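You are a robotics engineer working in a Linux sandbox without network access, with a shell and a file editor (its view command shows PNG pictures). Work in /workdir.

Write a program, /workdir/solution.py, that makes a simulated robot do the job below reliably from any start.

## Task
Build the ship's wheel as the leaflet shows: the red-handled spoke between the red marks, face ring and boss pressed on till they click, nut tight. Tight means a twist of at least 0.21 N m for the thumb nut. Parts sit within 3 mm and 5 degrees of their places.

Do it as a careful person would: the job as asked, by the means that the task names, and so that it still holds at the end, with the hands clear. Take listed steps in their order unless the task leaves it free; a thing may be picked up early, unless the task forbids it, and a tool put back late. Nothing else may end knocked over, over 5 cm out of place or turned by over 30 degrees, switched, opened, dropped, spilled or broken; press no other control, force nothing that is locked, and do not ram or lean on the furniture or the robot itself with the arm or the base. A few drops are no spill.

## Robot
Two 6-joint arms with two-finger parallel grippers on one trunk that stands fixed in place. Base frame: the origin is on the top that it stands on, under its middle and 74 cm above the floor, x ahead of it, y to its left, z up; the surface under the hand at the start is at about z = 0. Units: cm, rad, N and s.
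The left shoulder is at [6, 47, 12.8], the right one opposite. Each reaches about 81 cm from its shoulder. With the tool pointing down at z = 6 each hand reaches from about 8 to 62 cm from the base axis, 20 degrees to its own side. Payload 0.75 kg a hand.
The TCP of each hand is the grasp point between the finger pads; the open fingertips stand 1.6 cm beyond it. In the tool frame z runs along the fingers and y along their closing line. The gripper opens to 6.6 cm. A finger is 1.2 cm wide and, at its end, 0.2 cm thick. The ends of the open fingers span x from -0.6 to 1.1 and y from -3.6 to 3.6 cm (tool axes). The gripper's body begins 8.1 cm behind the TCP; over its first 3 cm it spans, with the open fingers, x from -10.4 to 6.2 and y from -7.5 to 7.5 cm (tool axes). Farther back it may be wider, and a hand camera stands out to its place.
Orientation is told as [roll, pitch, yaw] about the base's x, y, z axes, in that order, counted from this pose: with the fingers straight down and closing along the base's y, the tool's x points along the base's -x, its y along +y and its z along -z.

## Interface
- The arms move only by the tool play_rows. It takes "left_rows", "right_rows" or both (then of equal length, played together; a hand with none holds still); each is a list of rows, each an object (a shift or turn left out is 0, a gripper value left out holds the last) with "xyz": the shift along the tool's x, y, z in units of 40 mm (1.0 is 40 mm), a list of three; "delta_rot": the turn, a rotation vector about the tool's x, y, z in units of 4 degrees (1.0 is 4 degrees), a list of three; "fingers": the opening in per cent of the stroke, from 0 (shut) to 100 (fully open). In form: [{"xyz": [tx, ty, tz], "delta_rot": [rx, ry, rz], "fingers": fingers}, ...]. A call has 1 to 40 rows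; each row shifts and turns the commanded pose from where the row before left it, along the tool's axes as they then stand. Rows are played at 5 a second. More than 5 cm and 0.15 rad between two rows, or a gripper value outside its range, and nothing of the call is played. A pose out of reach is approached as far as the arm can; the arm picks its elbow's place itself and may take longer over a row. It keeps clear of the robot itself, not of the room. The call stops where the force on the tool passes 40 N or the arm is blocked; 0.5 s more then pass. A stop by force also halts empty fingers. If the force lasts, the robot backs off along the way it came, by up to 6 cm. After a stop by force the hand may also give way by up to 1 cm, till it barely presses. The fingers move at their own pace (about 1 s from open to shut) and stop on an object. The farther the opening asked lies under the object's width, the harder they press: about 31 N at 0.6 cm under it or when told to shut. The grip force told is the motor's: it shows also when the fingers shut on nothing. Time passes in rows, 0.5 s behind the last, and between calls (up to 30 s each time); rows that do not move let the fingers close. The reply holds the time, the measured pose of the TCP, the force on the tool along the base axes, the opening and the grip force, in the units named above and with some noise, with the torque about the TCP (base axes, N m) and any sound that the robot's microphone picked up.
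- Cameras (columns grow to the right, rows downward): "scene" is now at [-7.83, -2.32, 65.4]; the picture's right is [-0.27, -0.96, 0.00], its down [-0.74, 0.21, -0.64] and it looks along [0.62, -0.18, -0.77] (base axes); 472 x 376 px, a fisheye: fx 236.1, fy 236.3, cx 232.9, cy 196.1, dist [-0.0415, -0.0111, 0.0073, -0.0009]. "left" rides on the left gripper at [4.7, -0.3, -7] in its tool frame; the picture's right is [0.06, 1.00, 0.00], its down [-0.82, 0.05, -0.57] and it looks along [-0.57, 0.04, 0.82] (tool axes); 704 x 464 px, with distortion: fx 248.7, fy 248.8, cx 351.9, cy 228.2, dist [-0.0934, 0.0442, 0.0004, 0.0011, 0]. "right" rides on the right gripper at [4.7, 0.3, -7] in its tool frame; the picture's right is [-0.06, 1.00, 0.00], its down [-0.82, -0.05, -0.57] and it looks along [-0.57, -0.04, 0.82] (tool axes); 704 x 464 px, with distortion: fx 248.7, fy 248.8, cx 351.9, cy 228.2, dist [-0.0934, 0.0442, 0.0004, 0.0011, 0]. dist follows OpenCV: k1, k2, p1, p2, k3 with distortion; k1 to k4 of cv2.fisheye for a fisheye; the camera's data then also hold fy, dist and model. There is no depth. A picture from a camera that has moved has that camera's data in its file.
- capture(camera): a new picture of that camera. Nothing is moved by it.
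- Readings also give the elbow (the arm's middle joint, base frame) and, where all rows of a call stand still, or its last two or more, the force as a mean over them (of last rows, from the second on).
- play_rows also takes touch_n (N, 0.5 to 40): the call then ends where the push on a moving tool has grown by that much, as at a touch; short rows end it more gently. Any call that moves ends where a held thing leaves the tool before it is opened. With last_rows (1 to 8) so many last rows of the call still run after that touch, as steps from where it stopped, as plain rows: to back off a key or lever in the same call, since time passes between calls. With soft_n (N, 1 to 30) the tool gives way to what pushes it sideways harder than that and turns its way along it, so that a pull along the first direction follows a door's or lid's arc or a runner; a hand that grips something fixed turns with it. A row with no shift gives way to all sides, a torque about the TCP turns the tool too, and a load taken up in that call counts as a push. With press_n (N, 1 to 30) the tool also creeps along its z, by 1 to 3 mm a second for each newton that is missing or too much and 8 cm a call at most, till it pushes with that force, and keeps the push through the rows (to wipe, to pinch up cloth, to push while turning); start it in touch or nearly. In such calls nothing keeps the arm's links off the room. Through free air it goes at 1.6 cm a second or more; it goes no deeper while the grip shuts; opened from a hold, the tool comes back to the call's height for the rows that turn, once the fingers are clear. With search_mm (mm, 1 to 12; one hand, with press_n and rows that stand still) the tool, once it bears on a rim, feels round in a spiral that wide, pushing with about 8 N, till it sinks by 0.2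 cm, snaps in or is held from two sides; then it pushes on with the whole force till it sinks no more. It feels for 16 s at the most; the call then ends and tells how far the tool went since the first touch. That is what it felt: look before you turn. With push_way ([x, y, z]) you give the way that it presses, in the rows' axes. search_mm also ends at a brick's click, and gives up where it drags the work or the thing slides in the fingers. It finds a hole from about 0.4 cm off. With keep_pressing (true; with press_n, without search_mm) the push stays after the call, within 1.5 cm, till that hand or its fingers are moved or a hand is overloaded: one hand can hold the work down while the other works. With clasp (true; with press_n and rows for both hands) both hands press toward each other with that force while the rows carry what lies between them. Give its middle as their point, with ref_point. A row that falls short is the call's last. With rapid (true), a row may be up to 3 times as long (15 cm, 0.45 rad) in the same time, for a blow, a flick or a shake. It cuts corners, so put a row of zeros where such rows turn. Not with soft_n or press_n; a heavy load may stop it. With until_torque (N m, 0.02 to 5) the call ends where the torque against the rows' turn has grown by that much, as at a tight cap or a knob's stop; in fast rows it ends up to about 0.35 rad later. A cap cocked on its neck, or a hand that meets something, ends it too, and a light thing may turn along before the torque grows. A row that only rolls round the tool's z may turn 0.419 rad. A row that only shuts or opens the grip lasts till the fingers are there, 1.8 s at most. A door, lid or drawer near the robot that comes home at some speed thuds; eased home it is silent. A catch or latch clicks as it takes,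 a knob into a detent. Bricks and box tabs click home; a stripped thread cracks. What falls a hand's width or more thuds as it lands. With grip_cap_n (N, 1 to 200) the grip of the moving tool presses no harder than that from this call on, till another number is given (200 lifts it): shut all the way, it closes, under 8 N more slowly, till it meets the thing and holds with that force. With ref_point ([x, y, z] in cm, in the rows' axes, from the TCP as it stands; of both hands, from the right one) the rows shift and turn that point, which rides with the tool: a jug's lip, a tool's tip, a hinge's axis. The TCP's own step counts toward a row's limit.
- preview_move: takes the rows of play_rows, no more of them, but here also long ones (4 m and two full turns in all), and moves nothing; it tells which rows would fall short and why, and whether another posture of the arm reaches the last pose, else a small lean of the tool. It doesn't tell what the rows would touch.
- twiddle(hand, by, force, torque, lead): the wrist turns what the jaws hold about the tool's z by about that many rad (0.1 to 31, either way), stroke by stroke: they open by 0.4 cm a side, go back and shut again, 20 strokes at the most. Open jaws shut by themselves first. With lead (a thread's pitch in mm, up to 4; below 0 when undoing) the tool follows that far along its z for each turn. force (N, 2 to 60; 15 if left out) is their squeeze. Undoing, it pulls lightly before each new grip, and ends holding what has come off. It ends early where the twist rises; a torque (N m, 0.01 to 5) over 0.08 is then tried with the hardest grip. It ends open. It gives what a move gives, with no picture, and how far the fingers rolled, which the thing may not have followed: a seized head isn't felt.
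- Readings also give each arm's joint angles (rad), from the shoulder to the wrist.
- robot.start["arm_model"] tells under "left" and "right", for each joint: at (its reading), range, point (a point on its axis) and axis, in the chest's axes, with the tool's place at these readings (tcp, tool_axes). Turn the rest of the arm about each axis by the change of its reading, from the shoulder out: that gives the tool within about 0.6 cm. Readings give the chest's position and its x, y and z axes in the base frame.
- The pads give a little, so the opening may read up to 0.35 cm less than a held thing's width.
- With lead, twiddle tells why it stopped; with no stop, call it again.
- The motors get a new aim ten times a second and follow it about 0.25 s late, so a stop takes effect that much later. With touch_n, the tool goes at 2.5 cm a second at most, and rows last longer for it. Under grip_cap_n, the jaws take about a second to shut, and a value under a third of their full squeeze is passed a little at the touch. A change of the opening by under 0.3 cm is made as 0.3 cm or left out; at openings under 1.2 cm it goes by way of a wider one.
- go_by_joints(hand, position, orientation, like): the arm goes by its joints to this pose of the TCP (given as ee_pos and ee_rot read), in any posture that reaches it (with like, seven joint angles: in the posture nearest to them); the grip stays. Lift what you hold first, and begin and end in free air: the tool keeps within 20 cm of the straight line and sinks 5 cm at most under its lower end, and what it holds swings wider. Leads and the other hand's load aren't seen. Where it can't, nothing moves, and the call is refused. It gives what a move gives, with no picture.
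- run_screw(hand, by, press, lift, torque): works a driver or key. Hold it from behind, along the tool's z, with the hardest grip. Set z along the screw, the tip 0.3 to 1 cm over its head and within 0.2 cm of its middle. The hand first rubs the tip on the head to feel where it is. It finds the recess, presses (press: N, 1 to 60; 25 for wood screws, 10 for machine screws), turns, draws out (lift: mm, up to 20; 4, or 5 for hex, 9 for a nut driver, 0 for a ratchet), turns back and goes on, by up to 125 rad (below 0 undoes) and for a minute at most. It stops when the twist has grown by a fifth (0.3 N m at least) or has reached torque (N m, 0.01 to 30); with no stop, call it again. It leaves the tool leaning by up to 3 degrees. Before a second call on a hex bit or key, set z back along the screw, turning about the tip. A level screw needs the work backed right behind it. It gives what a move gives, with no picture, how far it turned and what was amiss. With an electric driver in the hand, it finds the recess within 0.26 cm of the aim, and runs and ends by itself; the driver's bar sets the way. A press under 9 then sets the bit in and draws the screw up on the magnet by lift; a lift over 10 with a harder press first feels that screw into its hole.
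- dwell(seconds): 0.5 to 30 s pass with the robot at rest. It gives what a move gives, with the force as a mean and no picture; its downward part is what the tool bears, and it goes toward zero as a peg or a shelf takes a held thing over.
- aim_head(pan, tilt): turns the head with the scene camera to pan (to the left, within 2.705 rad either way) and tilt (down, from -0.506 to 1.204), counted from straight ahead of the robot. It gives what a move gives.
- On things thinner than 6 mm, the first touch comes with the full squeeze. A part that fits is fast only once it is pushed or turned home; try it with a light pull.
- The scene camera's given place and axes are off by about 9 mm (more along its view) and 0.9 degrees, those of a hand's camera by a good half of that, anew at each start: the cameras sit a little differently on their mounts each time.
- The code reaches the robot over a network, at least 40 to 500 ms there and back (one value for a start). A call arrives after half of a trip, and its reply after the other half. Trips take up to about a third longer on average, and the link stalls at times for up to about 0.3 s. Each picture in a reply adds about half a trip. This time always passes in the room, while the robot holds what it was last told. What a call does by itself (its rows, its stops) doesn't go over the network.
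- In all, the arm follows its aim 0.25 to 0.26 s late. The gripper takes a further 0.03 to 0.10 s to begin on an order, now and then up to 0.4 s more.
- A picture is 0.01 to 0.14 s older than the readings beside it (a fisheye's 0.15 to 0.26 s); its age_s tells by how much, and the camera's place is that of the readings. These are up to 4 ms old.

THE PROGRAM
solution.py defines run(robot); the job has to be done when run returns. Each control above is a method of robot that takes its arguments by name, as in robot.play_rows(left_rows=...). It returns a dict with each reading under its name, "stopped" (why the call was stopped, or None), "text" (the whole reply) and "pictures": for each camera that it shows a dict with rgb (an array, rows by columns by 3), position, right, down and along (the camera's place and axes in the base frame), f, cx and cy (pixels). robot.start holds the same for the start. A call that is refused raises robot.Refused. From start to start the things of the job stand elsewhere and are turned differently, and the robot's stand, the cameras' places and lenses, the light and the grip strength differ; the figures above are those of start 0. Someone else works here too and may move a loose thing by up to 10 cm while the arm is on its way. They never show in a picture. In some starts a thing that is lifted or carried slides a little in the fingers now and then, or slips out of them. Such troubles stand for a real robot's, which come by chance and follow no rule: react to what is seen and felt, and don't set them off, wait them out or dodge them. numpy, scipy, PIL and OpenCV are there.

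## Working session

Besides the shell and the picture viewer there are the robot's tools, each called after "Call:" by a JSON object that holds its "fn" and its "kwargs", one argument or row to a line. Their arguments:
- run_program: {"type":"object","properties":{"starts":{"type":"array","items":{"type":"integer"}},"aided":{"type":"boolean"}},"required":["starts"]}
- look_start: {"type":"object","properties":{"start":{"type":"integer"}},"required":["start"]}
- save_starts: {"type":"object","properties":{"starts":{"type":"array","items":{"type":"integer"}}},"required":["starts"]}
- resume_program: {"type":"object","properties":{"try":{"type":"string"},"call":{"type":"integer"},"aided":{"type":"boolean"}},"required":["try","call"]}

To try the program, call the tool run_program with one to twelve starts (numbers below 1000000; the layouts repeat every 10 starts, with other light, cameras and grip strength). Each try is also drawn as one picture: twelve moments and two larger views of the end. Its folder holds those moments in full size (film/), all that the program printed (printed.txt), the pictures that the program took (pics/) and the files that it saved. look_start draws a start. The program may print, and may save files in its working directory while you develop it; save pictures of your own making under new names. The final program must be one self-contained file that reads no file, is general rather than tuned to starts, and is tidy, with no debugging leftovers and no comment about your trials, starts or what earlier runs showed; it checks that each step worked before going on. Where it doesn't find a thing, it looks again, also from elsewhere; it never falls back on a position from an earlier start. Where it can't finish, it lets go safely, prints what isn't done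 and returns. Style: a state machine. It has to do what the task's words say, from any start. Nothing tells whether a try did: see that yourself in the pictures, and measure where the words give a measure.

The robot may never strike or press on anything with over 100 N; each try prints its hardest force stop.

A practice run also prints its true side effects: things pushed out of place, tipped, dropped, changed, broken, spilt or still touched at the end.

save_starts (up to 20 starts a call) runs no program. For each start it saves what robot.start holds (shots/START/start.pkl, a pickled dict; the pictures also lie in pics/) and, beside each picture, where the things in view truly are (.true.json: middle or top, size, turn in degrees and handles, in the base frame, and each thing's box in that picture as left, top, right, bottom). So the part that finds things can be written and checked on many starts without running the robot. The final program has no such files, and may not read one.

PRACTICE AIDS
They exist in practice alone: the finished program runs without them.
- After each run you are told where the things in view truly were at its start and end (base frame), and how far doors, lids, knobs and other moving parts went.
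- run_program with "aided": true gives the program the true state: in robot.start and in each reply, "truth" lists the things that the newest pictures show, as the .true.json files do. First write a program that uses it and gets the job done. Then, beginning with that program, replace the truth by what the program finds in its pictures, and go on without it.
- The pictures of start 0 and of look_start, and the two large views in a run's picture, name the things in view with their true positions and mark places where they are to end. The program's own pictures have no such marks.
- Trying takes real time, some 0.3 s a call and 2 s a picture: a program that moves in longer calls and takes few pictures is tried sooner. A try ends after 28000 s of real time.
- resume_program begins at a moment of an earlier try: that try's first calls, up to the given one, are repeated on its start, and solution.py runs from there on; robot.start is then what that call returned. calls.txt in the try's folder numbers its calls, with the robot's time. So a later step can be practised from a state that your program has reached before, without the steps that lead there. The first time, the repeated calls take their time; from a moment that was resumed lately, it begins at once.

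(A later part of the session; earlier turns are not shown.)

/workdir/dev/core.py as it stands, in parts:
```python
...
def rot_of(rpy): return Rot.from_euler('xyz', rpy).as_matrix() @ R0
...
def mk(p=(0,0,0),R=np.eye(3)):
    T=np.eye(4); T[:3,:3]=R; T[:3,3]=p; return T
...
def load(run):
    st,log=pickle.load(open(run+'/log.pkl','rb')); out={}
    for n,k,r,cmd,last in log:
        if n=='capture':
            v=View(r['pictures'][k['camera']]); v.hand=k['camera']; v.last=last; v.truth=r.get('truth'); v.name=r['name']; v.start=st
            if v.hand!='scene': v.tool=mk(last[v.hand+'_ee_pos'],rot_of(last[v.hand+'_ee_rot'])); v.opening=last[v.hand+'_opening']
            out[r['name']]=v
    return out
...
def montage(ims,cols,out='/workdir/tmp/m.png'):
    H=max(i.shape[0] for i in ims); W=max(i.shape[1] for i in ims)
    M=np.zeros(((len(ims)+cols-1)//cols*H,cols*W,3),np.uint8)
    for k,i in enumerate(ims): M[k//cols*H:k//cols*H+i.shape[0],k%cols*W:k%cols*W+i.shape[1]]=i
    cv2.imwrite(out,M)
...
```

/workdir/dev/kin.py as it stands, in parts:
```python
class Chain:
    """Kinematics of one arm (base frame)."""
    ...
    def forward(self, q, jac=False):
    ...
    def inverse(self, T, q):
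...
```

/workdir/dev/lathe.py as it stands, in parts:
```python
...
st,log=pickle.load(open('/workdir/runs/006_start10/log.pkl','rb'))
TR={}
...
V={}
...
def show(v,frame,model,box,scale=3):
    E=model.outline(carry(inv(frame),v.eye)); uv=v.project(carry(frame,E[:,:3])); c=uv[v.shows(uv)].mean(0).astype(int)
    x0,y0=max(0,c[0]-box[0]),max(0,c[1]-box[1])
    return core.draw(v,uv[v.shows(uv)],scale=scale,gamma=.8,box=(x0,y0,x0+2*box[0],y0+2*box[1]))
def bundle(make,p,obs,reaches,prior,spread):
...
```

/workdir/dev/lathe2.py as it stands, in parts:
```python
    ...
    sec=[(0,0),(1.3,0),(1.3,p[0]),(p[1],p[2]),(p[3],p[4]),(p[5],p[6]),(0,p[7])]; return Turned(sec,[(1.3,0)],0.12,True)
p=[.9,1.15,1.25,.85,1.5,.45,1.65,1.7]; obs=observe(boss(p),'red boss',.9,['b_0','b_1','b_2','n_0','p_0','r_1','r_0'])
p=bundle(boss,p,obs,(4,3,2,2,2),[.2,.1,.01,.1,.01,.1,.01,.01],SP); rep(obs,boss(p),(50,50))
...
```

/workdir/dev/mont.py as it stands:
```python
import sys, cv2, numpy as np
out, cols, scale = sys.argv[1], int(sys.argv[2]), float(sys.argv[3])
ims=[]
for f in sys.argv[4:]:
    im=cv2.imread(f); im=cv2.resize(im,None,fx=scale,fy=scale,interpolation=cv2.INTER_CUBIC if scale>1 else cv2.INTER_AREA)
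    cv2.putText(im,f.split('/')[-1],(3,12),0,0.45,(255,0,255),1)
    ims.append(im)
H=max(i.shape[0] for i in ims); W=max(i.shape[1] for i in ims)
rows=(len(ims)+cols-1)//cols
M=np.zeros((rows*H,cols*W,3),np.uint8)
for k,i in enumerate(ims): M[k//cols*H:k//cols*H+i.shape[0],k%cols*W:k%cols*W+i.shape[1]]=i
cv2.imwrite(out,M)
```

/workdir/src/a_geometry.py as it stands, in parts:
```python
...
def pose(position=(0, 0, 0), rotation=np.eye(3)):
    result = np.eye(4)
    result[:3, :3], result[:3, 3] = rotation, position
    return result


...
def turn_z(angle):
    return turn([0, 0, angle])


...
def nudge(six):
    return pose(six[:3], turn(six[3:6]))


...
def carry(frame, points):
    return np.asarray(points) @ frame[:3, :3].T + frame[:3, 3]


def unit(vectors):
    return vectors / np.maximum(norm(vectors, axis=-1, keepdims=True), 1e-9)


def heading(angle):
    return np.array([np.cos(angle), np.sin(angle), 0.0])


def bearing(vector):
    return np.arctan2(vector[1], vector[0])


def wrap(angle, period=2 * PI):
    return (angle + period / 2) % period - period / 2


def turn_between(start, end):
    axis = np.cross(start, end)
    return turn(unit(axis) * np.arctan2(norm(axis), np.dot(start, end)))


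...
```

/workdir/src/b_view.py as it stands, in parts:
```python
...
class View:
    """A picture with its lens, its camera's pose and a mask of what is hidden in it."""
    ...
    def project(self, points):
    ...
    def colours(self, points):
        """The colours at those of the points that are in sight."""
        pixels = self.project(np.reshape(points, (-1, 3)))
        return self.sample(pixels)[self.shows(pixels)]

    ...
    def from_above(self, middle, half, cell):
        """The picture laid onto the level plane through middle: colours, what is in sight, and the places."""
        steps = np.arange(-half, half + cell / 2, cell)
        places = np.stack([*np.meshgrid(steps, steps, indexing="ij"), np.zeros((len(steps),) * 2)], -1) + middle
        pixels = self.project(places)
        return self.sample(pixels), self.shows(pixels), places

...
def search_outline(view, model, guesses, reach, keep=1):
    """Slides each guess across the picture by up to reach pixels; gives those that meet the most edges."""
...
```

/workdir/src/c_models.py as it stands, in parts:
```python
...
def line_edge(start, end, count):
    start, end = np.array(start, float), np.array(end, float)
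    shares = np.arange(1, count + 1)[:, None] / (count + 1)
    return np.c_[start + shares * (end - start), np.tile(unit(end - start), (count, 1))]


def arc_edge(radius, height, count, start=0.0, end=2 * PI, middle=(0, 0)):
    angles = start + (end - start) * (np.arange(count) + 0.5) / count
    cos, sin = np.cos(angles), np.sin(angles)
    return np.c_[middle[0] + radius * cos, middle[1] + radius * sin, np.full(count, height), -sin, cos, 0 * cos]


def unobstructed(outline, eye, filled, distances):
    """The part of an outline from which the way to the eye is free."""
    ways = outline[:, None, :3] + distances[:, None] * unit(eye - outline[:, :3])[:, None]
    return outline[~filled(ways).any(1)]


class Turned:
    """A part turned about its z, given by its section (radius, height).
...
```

View /workdir/tmp/m.png

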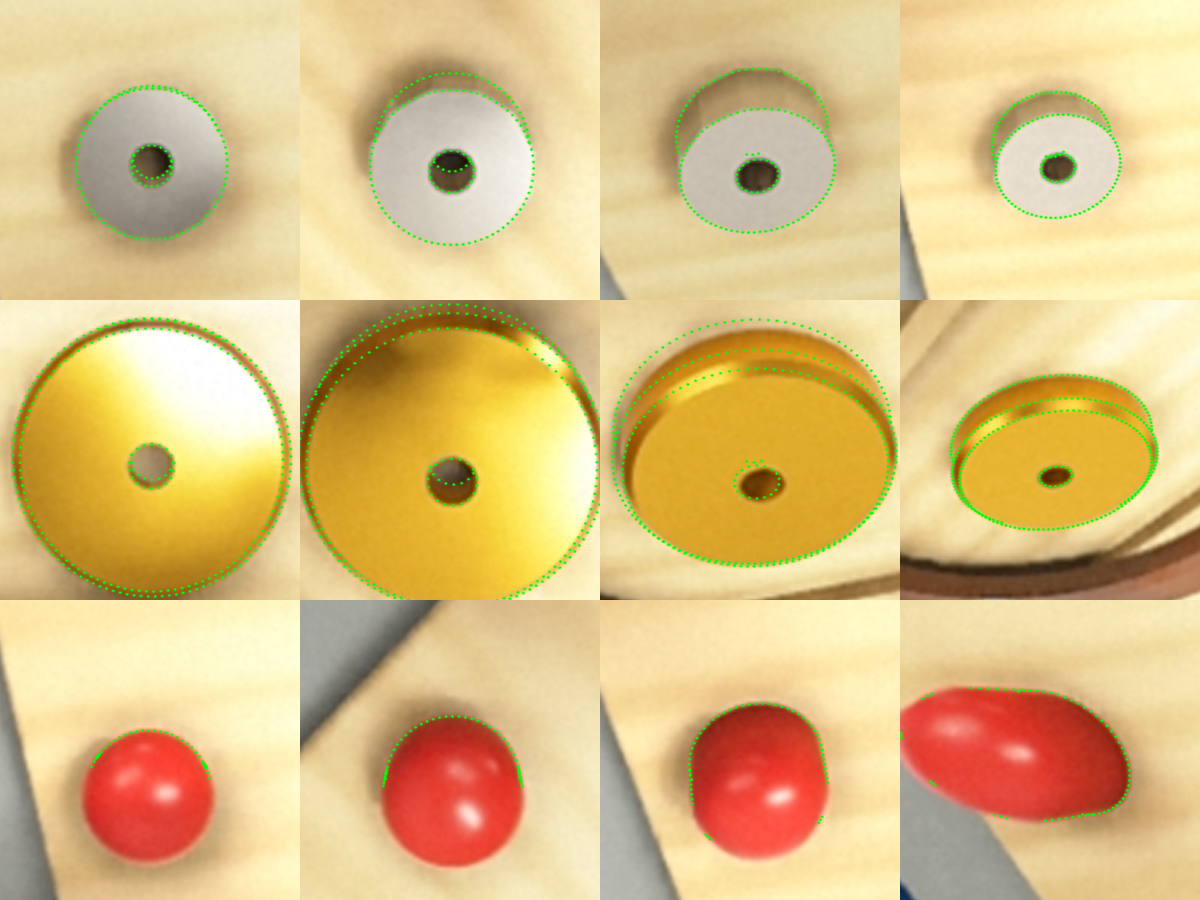

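View /workdir/tmp/m2.png

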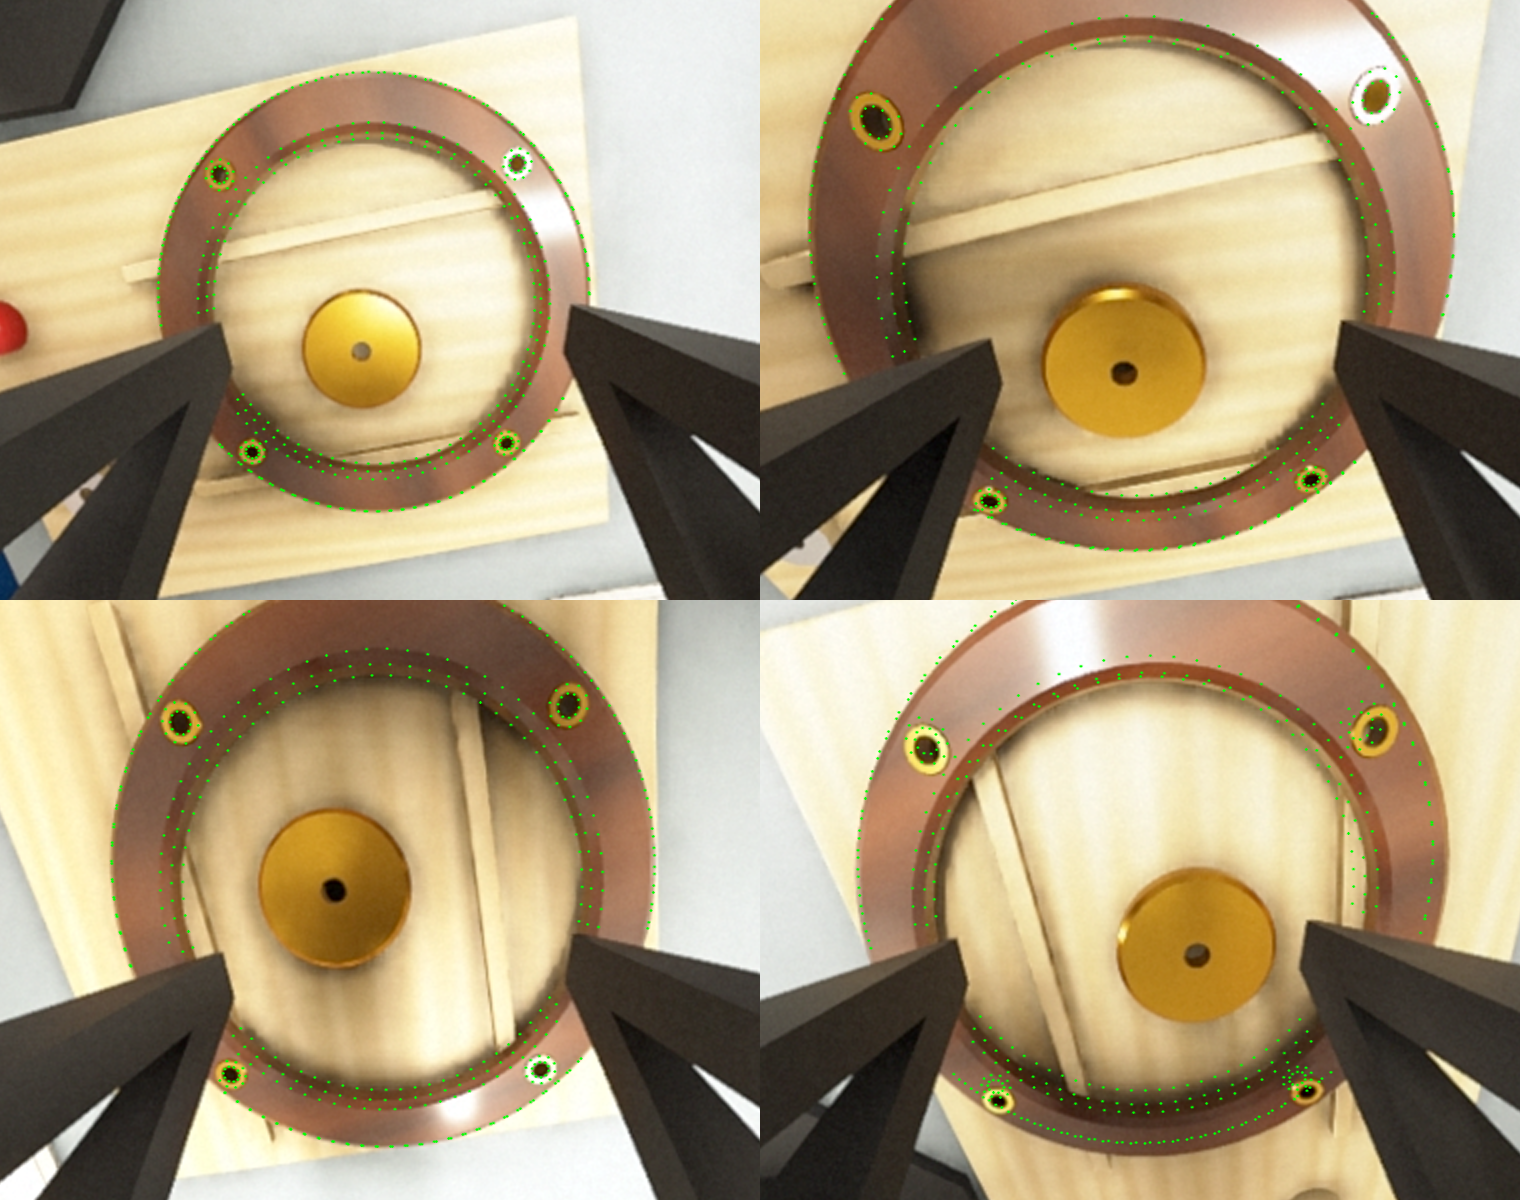

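```bash
cd /workdir; cat > dev/lathe3.py <<'E'
from lathe import *
class Dome:
    def __init__(s,section):
        s.cloud=np.vstack([arc_edge(r,z,48)[:,:3] for r,z in section])
    def outline(s,eye):
        towards=unit(s.cloud.mean(0)-eye); outward=arc_edge(1,0,64)[:,:3]@turn_between(-UP,towards).T
        rays=(s.cloud-eye)/((s.cloud-eye)@towards)[:,None]
        return np.c_[s.cloud[(rays@outward.T).argmax(0)],np.cross(outward,towards)]
def observe(m,name,z0,names,yaws=(0,),reach=24):
    obs=[]
    for n in names:
        v=V[n]; t=TR[name][0]; c=np.array([*t['centre'][:2],z0])+[.7,.6,.1]
        g=search_outline(v,m,[pose(c,turn_z(y)) for y in yaws],reach)[0]; g=pose(g[:3,3],turn_z(bearing(g[:3,0]))); obs.append([v,g,g])
    return obs
ims=[]
SP=[.5,.5,.3,.02,.02,.001]
def rep(obs,m,box,k=4,scale=3):
    print([carry(o[1],[0,0,0]).round(2).tolist() for o in obs]); ims.extend(show(o[0],o[1],m,box,scale) for o in obs[:k])
def boss(p):
    sec=[(p[4],0),(p[4],p[0]),(p[1],1.25),(p[2],1.5),(p[3],1.65),(0.01,1.7)]; return Dome(sec)
p=[.9,1.15,.85,.45,1.3]; obs=observe(boss(p),'red boss',.9,['b_0','b_1','b_2','n_0','p_0','r_1','r_0','r_3'])
p=bundle(boss,p,obs,(4,3,2,2,2),[.2,.1,.1,.1,.02],SP); rep(obs,boss(p),(50,50))
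core.montage(ims,4)
ims=[]
def eyelets(v,fr,R=8.4):
    out=[]
    for k in range(4):
        P=np.r_[R*heading(k*PI/2)[:2],1.2]; c,ok,pl=v.from_above(carry(fr,P),1.7,.05)
        r=np.hypot(*np.mgrid[-14:15,-14:15])*.05; t=(r<.27)*-1.5+((r>.33)&(r<.52))*1.-(r>.6)*.3
        s=cv2.matchTemplate(np.log(c[...,1]+20),t.astype(np.float32),cv2.TM_CCOEFF_NORMED); i,j=np.unravel_index(s.argmax(),s.shape)
        if s.max()>.5 and ok[i+14,j+14]: out.append((P,v.project(pl[i+14,j+14]),s.max()))
    return out
from scipy.optimize import least_squares
obs=[]
for n in ['r_0','r_1','r_2','r_3','r_4','r_5','p_0','p_1']:
    v=V[n]; fr=pose([27.6,-30.35,1.75],turn_z(np.radians(38.5))); E=eyelets(v,fr)
    x=least_squares(lambda x:np.r_[np.concatenate([v.project(carry(fr@nudge(x),P))-u for P,u,s in E])/.5,x/[1,1,1,.03,.03,.1]],np.zeros(6)); g=fr@nudge(x.x); print(n,[e[2].round(2) for e in E],x.x,x.cost); obs.append([v,g,g])
def ring(p):
    ro,ri,h,co,ci,hc,R,e0,e1,eh=p
    ey=[arc_edge(r,eh,10,middle=R*heading(k*PI/2)) for k in range(4) for r in (e0,e1)]
    return Turned([(ri,0),(ro,0),(ro,hc),(co,h),(ci,h),(ri,hc)],[(ro,0),(ri,0),(ro,hc),(ri,hc),(co,h),(ci,h)],0.6,False,ey)
p=[9.4,7.25,1.2,9.1,7.6,.9,8.4,.32,.55,1.22]
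q=bundle(ring,p,obs,(2,2,2,2,2,2,2),[1e-4,.2,1e-3,.2,.2,.2,.2,.1,.1,.1],[.5,.5,1,.02,.02,.03])
rep(obs[2:],ring(q),(190,150),4,2)
core.montage(ims,2,'/workdir/tmp/m2.png')
E
cd dev; export OMP_NUM_THREADS=1 OPENBLAS_NUM_THREADS=1; python3 lathe3.py
```

```text
[0.91  1.121 0.885 0.45  1.273] [1.   1.   1.   1.   0.98 0.98 1.   1.  ]
[[25.69, -48.44, 0.98], [25.7, -48.41, 1.06], [25.63, -48.47, 1.02], [25.7, -48.44, 1.06], [25.66, -48.39, 1.11], [25.59, -48.46, 1.05], [25.6, -48.54, 0.95], [25.49, -48.75, 0.79]]
r_0 [np.float32(0.79), np.float32(0.77), np.float32(0.78), np.float32(0.84)] [-0.     0.017  0.334 -0.001 -0.     0.012] 0.38593946139340235
r_1 [np.float32(0.67), np.float32(0.69), np.float32(0.81), np.float32(0.75)] [-0.007 -0.018  0.16  -0.     0.     0.01 ] 0.017745753324664208
r_2 [np.float32(0.74), np.float32(0.81), np.float32(0.84), np.float32(0.85)] [ 0.015 -0.001  0.201 -0.     0.     0.01 ] 0.025106976413983823
r_3 [np.float32(0.84), np.float32(0.83), np.float32(0.79), np.float32(0.76)] [0.034 0.031 0.179 0.001 0.001 0.008] 0.6198207729410161
r_4 [np.float32(0.6), np.float32(0.79), np.float32(0.69)] [-0.042 -0.109  0.203 -0.002 -0.001  0.01 ] 0.03471111050508494
r_5 [np.float32(0.82)] [-0.082 -0.017 -0.002  0.    -0.     0.007] 0.005904192430226091
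p_0 [np.float32(0.7), np.float32(0.79), np.float32(0.81), np.float32(0.83)] [ 0.068 -0.058  0.216  0.    -0.     0.01 ] 0.032425123984174055
p_1 [np.float32(0.63), np.float32(0.82)] [ 0.041 -0.06   0.181 -0.001 -0.001  0.01 ] 0.02454121762082819
[9.4   7.254 1.2   9.112 7.538 0.891 8.337 0.329 0.565 1.278] [0.79 0.91 0.81 0.91 0.92 0.93 0.85 0.96]
[[27.62, -30.35, 2.01], [27.61, -30.27, 1.97], [27.55, -30.52, 1.98], [27.43, -30.3, 1.87], [27.69, -30.35, 2.0], [27.66, -30.41, 1.96]]
```

View /workdir/tmp/m2.png

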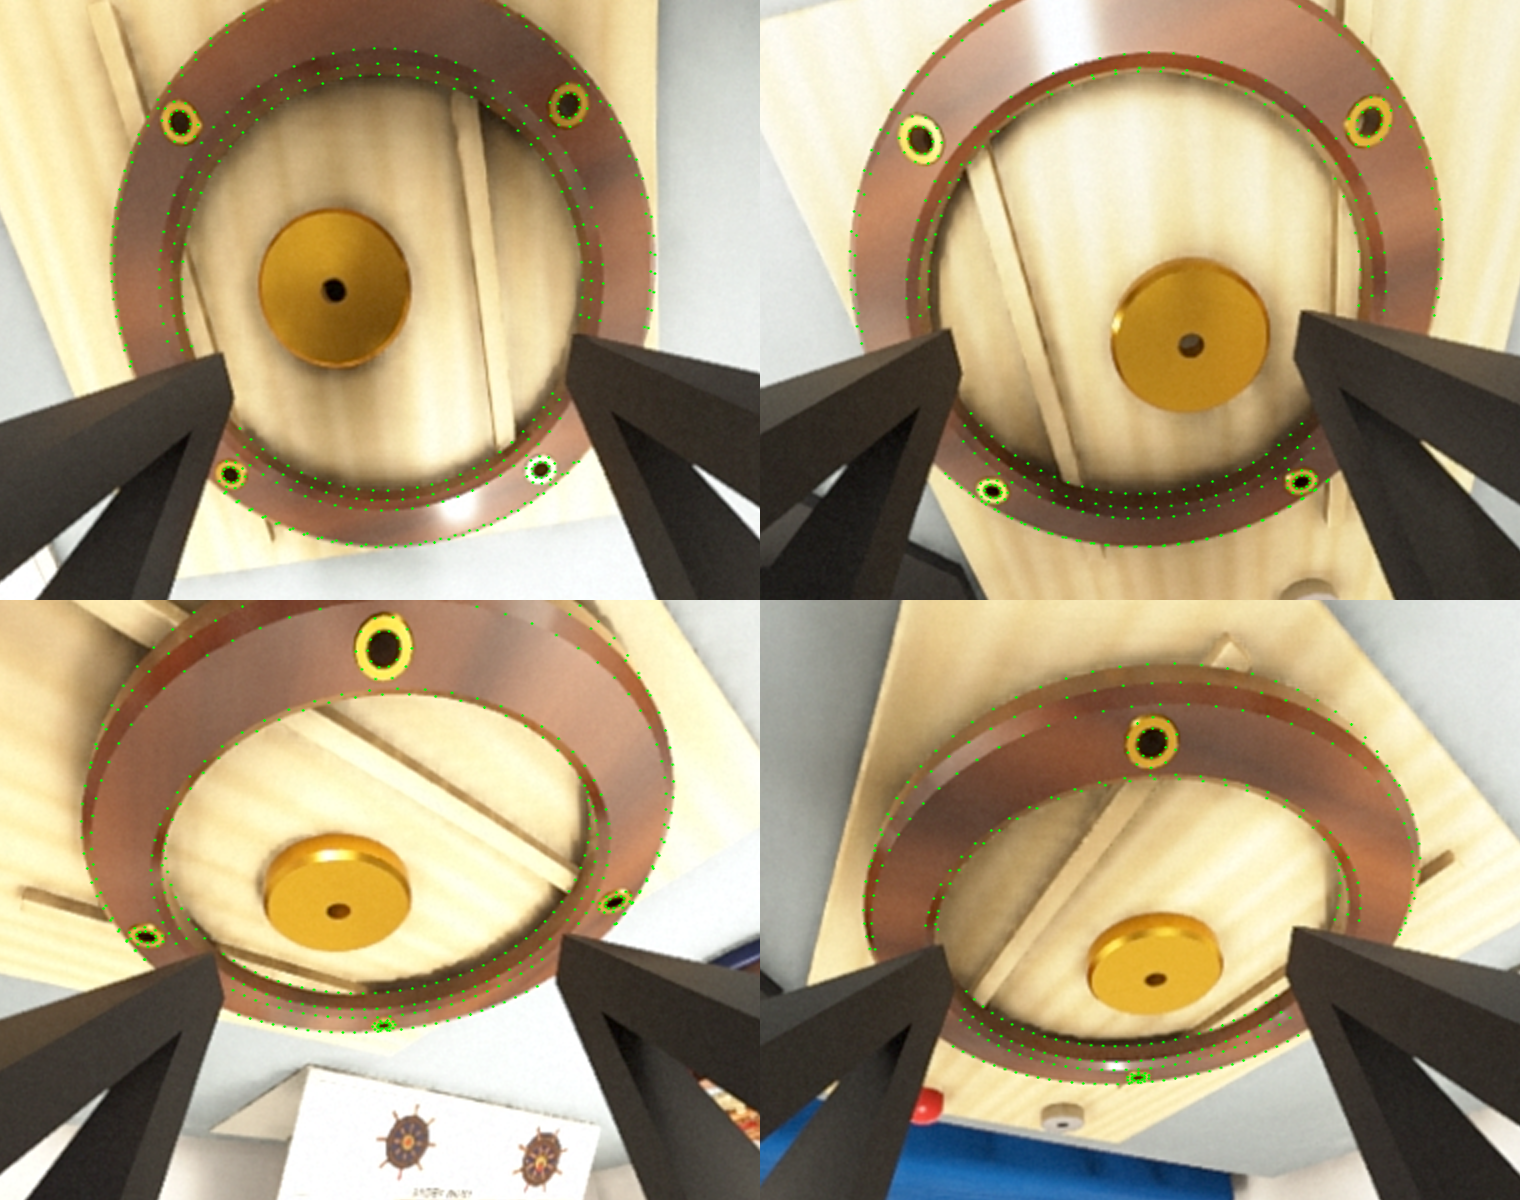

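```bash
cd /workdir; python3 - <<'E'
import re
s=open('src/c_models.py').read()
s=s.replace('''def unobstructed(''','''def moved(frame, outline):
    return np.c_[carry(frame, outline[:, :3]), outline[:, 3:] @ frame[:3, :3].T]


def unobstructed(''')
s+='''

class Dome(Turned):
    """A convex turned part without creases: its outline is its silhouette."""

    def __init__(self, section):
        super().__init__(section, section[1:2], 0.2)
        self.cloud = np.vstack([arc_edge(r, z, 48)[:, :3] for r, z in section])

    def outline(self, eye):
        towards = unit(self.cloud.mean(0) - eye)
        outward = arc_edge(1, 0, 64)[:, :3] @ turn_between(-UP, towards).T
        rays = (self.cloud - eye) / ((self.cloud - eye) @ towards)[:, None]
        return np.c_[self.cloud[(rays @ outward.T).argmax(0)], np.cross(outward, towards)]
'''
open('src/c_models.py','w').write(s)
E
cat > dev/lathe4.py <<'E'
from lathe import *
import glob
class Wheel:
    def __init__(s,p):
        Ri,zt,zf,w,Rh,Rp,zp,zb,Rpin,rpin,zpin,rs,zs,Rb,zbase,zh,wh,z0=p; Ro=9.6; Q=PI/4; E=[]
        for R in (Ro,Ri):
            d=np.arcsin((w+0.15)/R); E+=[arc_edge(R,zt,12,d,Q-d),arc_edge(R,zf,2,-0.04,0.04)]
        E+=[arc_edge(Ri,zb,10,0,Q),arc_edge(Rh,zb,4,0,Q),arc_edge(Rh,zh,3,Q/2-.1,Q/2+.1),arc_edge(Rh,zf,3,-.15,.15),arc_edge(Rp,zp,3,0,Q),arc_edge(Rb,zbase,6,0,Q),arc_edge(Rb,z0,6,0,Q)]
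        for k in (1,-1):
            E+=[line_edge((Ri,k*w,zt),(Ro,k*w,zt),7),line_edge((Ri,k*w,zf),(Ro,k*w,zf),4),line_edge((1.6,k*wh,zh),(Rh-.1,k*wh,zh),4)]
        s.E=np.vstack([moved(pose(rotation=turn_z(k*Q)),np.vstack(E)) for k in range(8)]); s.p=p
    def filled(s,P):
        Ri,zt,zf,w,Rh,Rp,zp,zb,Rpin,rpin,zpin,rs,zs,Rb,zbase,zh,wh,z0=s.p; Q=PI/4; e=.03
        r=norm(P[...,:2],axis=-1); a=np.arctan2(P[...,1],P[...,0]); lat=np.abs(r*np.sin(wrap(a,Q)))
        h=np.where(((r>Ri+e)&(r<9.6-e))|(r<Rh-e),np.where((lat<w+e)&(r>Rp-e),zf,zt),np.where(r<Rb-e,zbase-.05,-1))
        h=np.where(r<rs-e,zs-.1,h)
        return P[...,2]<h
    def outline(s,eye):
        Ri,zt,zf,w,Rh,Rp,zp,zb,Rpin,rpin,zpin,rs,zs,Rb,zbase,zh,wh,z0=s.p; E=[s.E]
        for c,r,z0,z1 in [(Rpin*heading(PI/8+k*PI/2)[:2],rpin,zt,zpin) for k in range(4)]+[(np.zeros(2),rs,zp,zs)]:
            d=eye[:2]-c; a=bearing(d); b=np.arccos(min(1,r/norm(d)))
            for k in (1,-1):
                x=c+r*heading(a+k*b)[:2]; E.append(line_edge((*x,z0),(*x,z1),4))
            E.append(arc_edge(r,z0,3,a-.9,a+.9,c)); E.append(arc_edge(r,z1,5,a+PI-1.3,a+PI+1.3,c))
        return unobstructed(np.vstack(E),eye,s.filled,np.geomspace(.15,6,24))
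D=pickle.load(open('/workdir/tmp/kerr.pkl','rb')); obs=[]
for (run,h),(L,am,ch) in D.items():
    st,log=pickle.load(open(f'/workdir/runs/{run}/log.pkl','rb') if not run.startswith('/') else open(run+'/log.pkl','rb'))
    P={r['name']:r['pictures'][k['camera']] for n,k,r,cmd,last in log if n=='capture'}
    for d in L:
        if d['q']<.75: continue
        v=View(P[d['n']]); v.rgb=P[d['n']]['rgb']; v.hidden[(cv2.GaussianBlur(v.image.max(2),(0,0),3)<45)]=255; v.hidden=cv2.dilate(v.hidden,np.ones((9,9)))
        X=d['X']@pose([0,0,3.5]); X[:3,3]*=1.0213; g=v.pose@X@pose([0,0,-3.45]); obs.append([v,g,g])
print(len(obs)); obs=obs[::2]
p=np.array([7.43,3.45,2.22,.64,3,1.2,3.5,1.3,8.5,.28,4.3,.4,6.2,10,1.3,3.45,.64,0])
p=bundle(Wheel,p,obs,(3,3,2,2,2),[.1,1e-4,.2,.1,.1,.1,.2,.2,.1,.05,.2,.05,.2,.1,.2,.1,.1,.3],[1,1,1,.1,.1,.1])
print(dict(zip('Ri,zt,zf,w,Rh,Rp,zp,zb,Rpin,rpin,zpin,rs,zs,Rb,zbase,zh,wh,z0'.split(','),p.round(3).tolist())))
core.montage([show(o[0],o[1],Wheel(p),(190,150),2) for o in obs[1::max(1,len(obs)//4)][:4]],2)
E
cd dev; export OMP_NUM_THREADS=1 OPENBLAS_NUM_THREADS=1; time python3 lathe4.py
```

```text
62
[ 7.432  3.45   2.266  0.646  2.995  1.204  3.525  1.298  8.538  0.285  4.258  0.4    6.134 10.002  1.381  3.464  0.668  0.074] [0.83 0.89 0.93 0.87 0.89 0.91 0.9  0.95 0.92 0.88 0.86 0.87 0.86 0.86 0.93 0.87 0.91 0.92 0.84 0.84 0.87 0.9  0.87 0.87 0.88 0.86 0.82 0.87 0.89 0.83 0.82]
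{'Ri': 7.432, 'zt': 3.45, 'zf': 2.266, 'w': 0.646, 'Rh': 2.995, 'Rp': 1.204, 'zp': 3.525, 'zb': 1.298, 'Rpin': 8.538, 'rpin': 0.285, 'zpin': 4.258, 'rs': 0.4, 'zs': 6.134, 'Rb': 10.002, 'zbase': 1.381, 'zh': 3.464, 'wh': 0.668, 'z0': 0.074}
real	0m43.877s
user	0m39.779s
sys	0m3.993s
```

View /workdir/tmp/m.png

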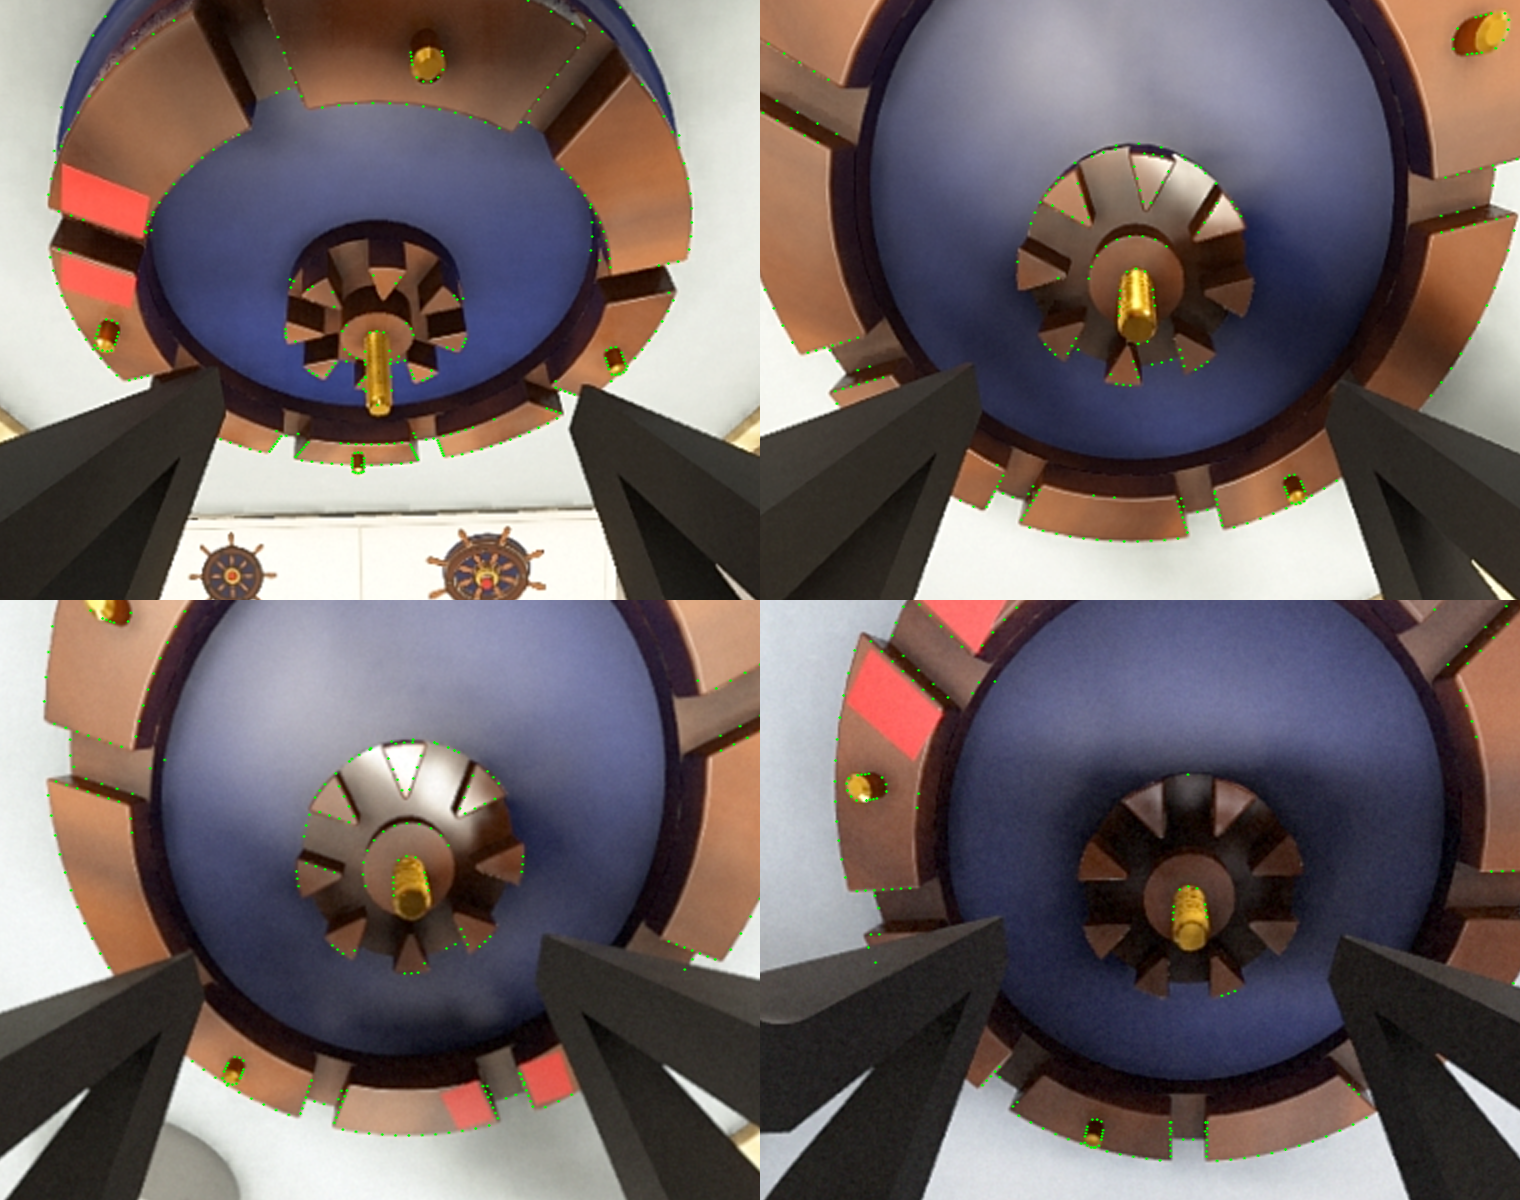

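```bash
cd /workdir; cat > /tmp/c.py <<'E'
import sys; sys.path.insert(0,'/workdir/dev')
from lathe import *
import json,glob
for i in range(20):
    s=pickle.load(open(f'/workdir/shots/{i}/start.pkl','rb'))
    T={}
    for f in glob.glob(f'/workdir/shots/{i}/pics/*.true.json'):
        j=json.load(open(f)); j=j if isinstance(j,list) else j.get('things',j)
        for t in j: T[t['name']]=t
    w=T['wheel back']; l=T.get('leaflet')
    v=View(s['pictures']['scene']); c=np.array([*w['centre'][:2],0])
    f=lambda P: np.median(v.colours(c+P),0).round()
    print(i,w['centre'][:2],l and (l['centre'][:2],l['yaw']),s['head pan, tilt'],f(arc_edge(5.2,1.4,30)[:,:3]),f(arc_edge(8.5,3.4,30)[:,:3]),f(arc_edge(12,0,30)[:,:3]),np.round(s['left_ee_pos']),np.round(s['right_ee_pos']))
E
python3 /tmp/c.py; cd runs/006_start10;  python3 /workdir/dev/mont.py /workdir/tmp/m.png 2 1 s_0.png s_1.png s_2.png s_4.png
```

```text
0 [21.1, -0.9] ([55.0, -2.3], -91.0) [-0.278, 0.876] [57. 58. 87.] [150. 108. 100.] [185. 184. 173.] [35.  7. 22.] [ 37. -20.  22.]
1 [24.8, 1.0] ([58.9, -8.4], -86.0) [-0.14, 1.182] [51. 54. 89.] [125.  75.  57.] [162. 166. 167.] [33. 12. 22.] [ 33. -12.  22.]
2 [29.7, 1.7] ([60.4, 3.5], -91.0) [-0.255, 0.848] [50. 38. 51.] [89. 56. 40.] [159. 153. 139.] [32. 16. 22.] [ 33. -14.  26.]
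3 [24.2, 0.2] ([61.2, 8.3], -91.0) [-0.037, 1.201] [120. 110. 143.] [132. 104.  90.] [236. 242. 241.] [35.  8. 22.] [ 42. -30.  22.]
4 [25.2, 8.2] ([60.3, 5.8], -93.0) [0.187, 1.0] [38. 40. 70.] [113.  72.  67.] [138. 140. 142.] [37. 20. 22.] [34. -9. 22.]
5 [29.9, -0.3] ([61.0, 1.5], -90.0) [-0.101, 1.058] [48. 50. 85.] [117.  74.  50.] [161. 162. 157.] [33. 13. 22.] [ 33. -14.  25.]
6 [34.9, 1.8] ([59.5, -1.5], -90.0) [0.232, 1.201] [40. 44. 81.] [113.  73.  51.] [138. 147. 145.] [32. 15. 22.] [ 33. -14.  22.]
7 [26.4, 1.5] ([60.1, 1.2], -91.0) [-0.271, 1.025] [34. 35. 63.] [101.  65.  69.] [124. 126. 125.] [33. 14. 27.] [ 33. -14.  22.]
8 [32.4, 2.8] ([59.4, 2.6], -94.0) [-0.021, 1.1] [33. 36. 67.] [87. 56. 47.] [141. 144. 154.] [27. 10. 28.] [ 37. -19.  22.]
9 [25.5, 0.2] ([59.9, 7.2], -87.0) [-0.188, 1.049] [ 91.  95. 141.] [192. 151. 128.] [235. 231. 222.] [33. 13. 22.] [ 30. -19.  25.]
10 [21.1, -0.9] ([55.0, -2.3], -91.0) [0.002, 1.201] [ 99. 102. 149.] [206. 154. 122.] [241. 241. 237.] [33. 12. 22.] [ 30. -20.  31.]
11 [24.8, 1.0] ([58.9, -8.4], -86.0) [0.321, 1.201] [103.  90. 116.] [136. 103.  90.] [174. 176. 176.] [34. 10. 22.] [ 37. -20.  22.]
12 [29.7, 1.7] ([60.4, 3.5], -91.0) [0.19, 1.011] [31. 36. 65.] [101.  75.  63.] [137. 148. 143.] [34. 11. 26.] [ 37. -19.  22.]
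13 [24.2, 0.2] ([61.2, 8.3], -91.0) [-0.178, 0.979] [ 78.  76. 100.] [155.  97.  69.] [206. 202. 181.] [34.  8. 22.] [ 35. -23.  25.]
14 [25.2, 8.2] ([60.3, 5.8], -93.0) [-0.058, 1.108] [67. 61. 88.] [143. 111.  93.] [189. 188. 174.] [37. 19. 22.] [ 27. -10.  28.]
15 [29.9, -0.3] ([61.0, 1.5], -90.0) [0.244, 0.77] [ 65.  73. 135.] [176. 122.  96.] [237. 236. 239.] [33. 13. 27.] [ 27. -10.  22.]
16 [34.9, 1.8] ([59.5, -1.5], -90.0) [-0.246, 1.201] [21. 20. 41.] [87. 55. 60.] [112. 113. 115.] [33. 13. 22.] [ 32. -15.  22.]
17 [26.4, 1.5] ([60.1, 1.2], -91.0) [-0.255, 0.885] [71. 66. 95.] [111.  82.  78.] [167. 178. 169.] [33. 14. 26.] [ 32. -15.  22.]
18 [32.4, 2.8] ([59.4, 2.6], -94.0) [0.295, 1.121] [40. 46. 84.] [125.  83.  62.] [177. 181. 177.] [33. 12. 22.] [ 33. -14.  26.]
19 [25.5, 0.2] ([59.9, 7.2], -87.0) [-0.15, 1.091] [44. 40. 58.] [105.  60.  40.] [147. 141. 123.] [34.  8. 22.] [ 33. -13.  25.]
```

View /workdir/tmp/m.png

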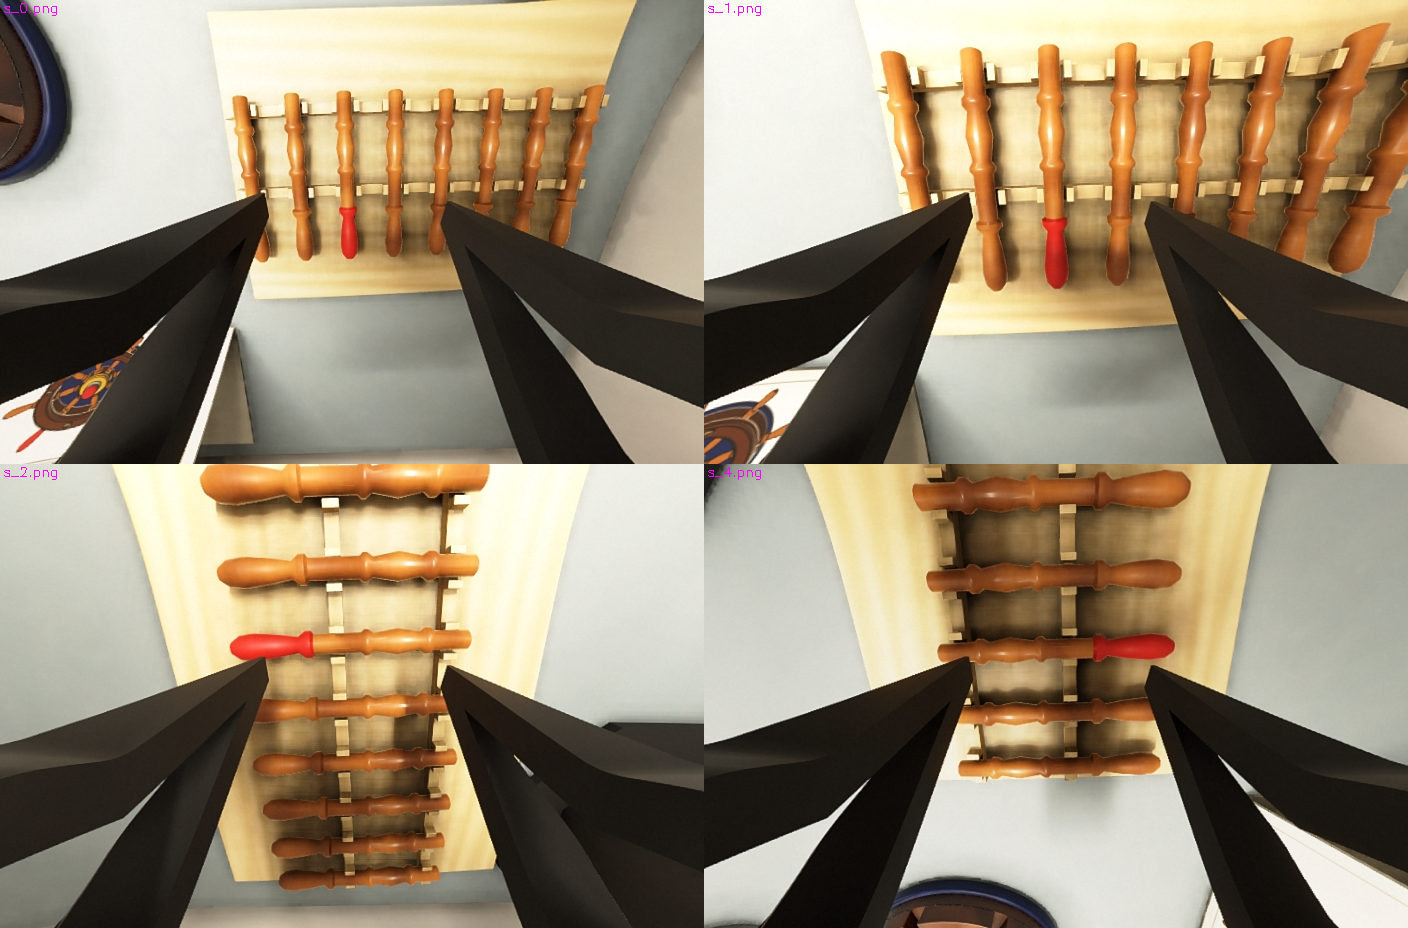

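```bash
cd /workdir; cat > /tmp/k.py <<'E'
import sys; sys.path.insert(0,'/workdir/dev')
from core import *
exec(open('/workdir/dev/kin.py').read())
import glob
for run in ('004_start0','005_start10','005_start8','006_start10'):
    try: st,log=pickle.load(open(f'/workdir/runs/{run}/log.pkl','rb'))
    except Exception as e: print(run,e); continue
    for h in ('left','right'):
        C=Chain(st['arm_model'][h],np.array(st['chest position'])); E=[];TT=[];Q=[]; aim=None
        for n,k,r,cmd,last in log:
            if n=='go_by_joints' and k['hand']==h: aim=mk(k['position'],rot_of(k['orientation']))
            elif n=='play_rows' and h+'_rows' in k and 'xyz' in k[h+'_rows'][0]: aim=mk(*cmd[h]) if run[:3]=='004' else None
            if aim is None or h+'_ee_pos' not in r: continue
            q=C.inverse(mk(r[h+'_ee_pos'],rot_of(r[h+'_ee_rot'])),np.array(r[h+'_joint angles'])[C.LIVE]); qc=C.inverse(aim,q)
            F,J=C.forward(q,True); tau=J[:3].T@np.array(r[h+'_ft_force'])/100+J[3:].T@np.array(r[h+'_moment'])
            if np.abs(qc-q).max()<.1: E.append(qc-q); TT.append(tau); Q.append(q)
        if len(E)<8: continue
        E=np.array(E);TT=np.array(TT)
        print(run,h,len(E),' '.join('[%.1f %.2f r%.2f]'%(*np.polyfit(E[:,j],TT[:,j],1),np.corrcoef(E[:,j],TT[:,j])[0,1]) for j in range(6)))
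print(C.limits,C.axes,C.points,C.at,C.home,sep='\n')
E
python3 /tmp/k.py
```

```text
004_start0 left 79 [-51.5 -0.05 r-0.41] [4.7 0.27 r0.07] [-227.7 -0.19 r-0.87] [-6.6 0.05 r-0.03] [228.2 0.26 r0.79] [-6.0 -0.00 r-0.64]
004_start0 right 80 [-29.5 0.06 r-0.27] [-1.8 0.19 r-0.05] [-225.2 0.14 r-0.86] [34.4 0.13 r0.25] [164.1 0.03 r0.84] [-3.3 0.01 r-0.13]
005_start10 left 53 [3.7 0.06 r0.04] [15.5 0.60 r0.38] [-223.3 -1.73 r-0.86] [-3.0 0.04 r-0.13] [97.3 -0.54 r0.40] [-1.4 0.00 r-0.23]
005_start10 right 51 [-5.3 0.02 r-0.05] [-1.9 0.25 r-0.05] [-208.1 -1.38 r-0.91] [-4.3 -0.00 r-0.16] [118.3 -0.38 r0.54] [-0.6 0.01 r-0.08]
005_start8 left 47 [-10.4 0.00 r-0.10] [12.2 0.52 r0.27] [-225.1 -1.60 r-0.90] [2.0 0.05 r0.06] [196.2 -0.55 r0.66] [-1.2 0.01 r-0.21]
005_start8 right 47 [8.8 0.05 r0.09] [33.3 0.94 r0.53] [-230.0 -1.22 r-0.81] [4.0 0.02 r0.13] [188.8 0.14 r0.49] [-1.8 0.01 r-0.28]
006_start10 left 96 [-23.2 -0.02 r-0.36] [-30.1 -0.34 r-0.60] [-158.6 -0.75 r-0.80] [5.9 -0.00 r0.14] [22.2 0.09 r0.18] [-2.7 0.01 r-0.40]
006_start10 right 94 [-9.8 -0.02 r-0.16] [-24.8 -0.33 r-0.62] [-104.2 -0.95 r-0.61] [1.1 0.00 r0.03] [11.6 -0.20 r0.10] [-1.3 -0.00 r-0.27]
[[-3.054  3.054]
 [-1.815  1.222]
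 [ 0.035  3.107]
 [-3.054  3.054]
 [-1.833  2.199]
 [-3.054  3.054]]
[[ 0.     0.     1.   ]
 [-0.758  0.652  0.   ]
 [-0.758  0.652  0.   ]
 [ 0.628  0.731  0.267]
 [-0.758  0.652  0.002]
 [-0.007 -0.005 -1.   ]]
[[  5.99 -47.01   7.99]
 [  5.99 -47.01  12.79]
 [ 10.86 -41.35  42.45]
 [ 23.43 -26.74  47.79]
 [ 29.71 -19.43  50.46]
 [ 29.64 -19.49  39.99]]
[0.86  0.051 1.25  0.002 1.85  0.859]
[[ -1.     -0.002  -0.006  29.58 ]
 [ -0.001   1.     -0.005 -19.54 ]
 [  0.006  -0.005  -1.     30.49 ]
 [  0.      0.      0.      1.   ]]
```

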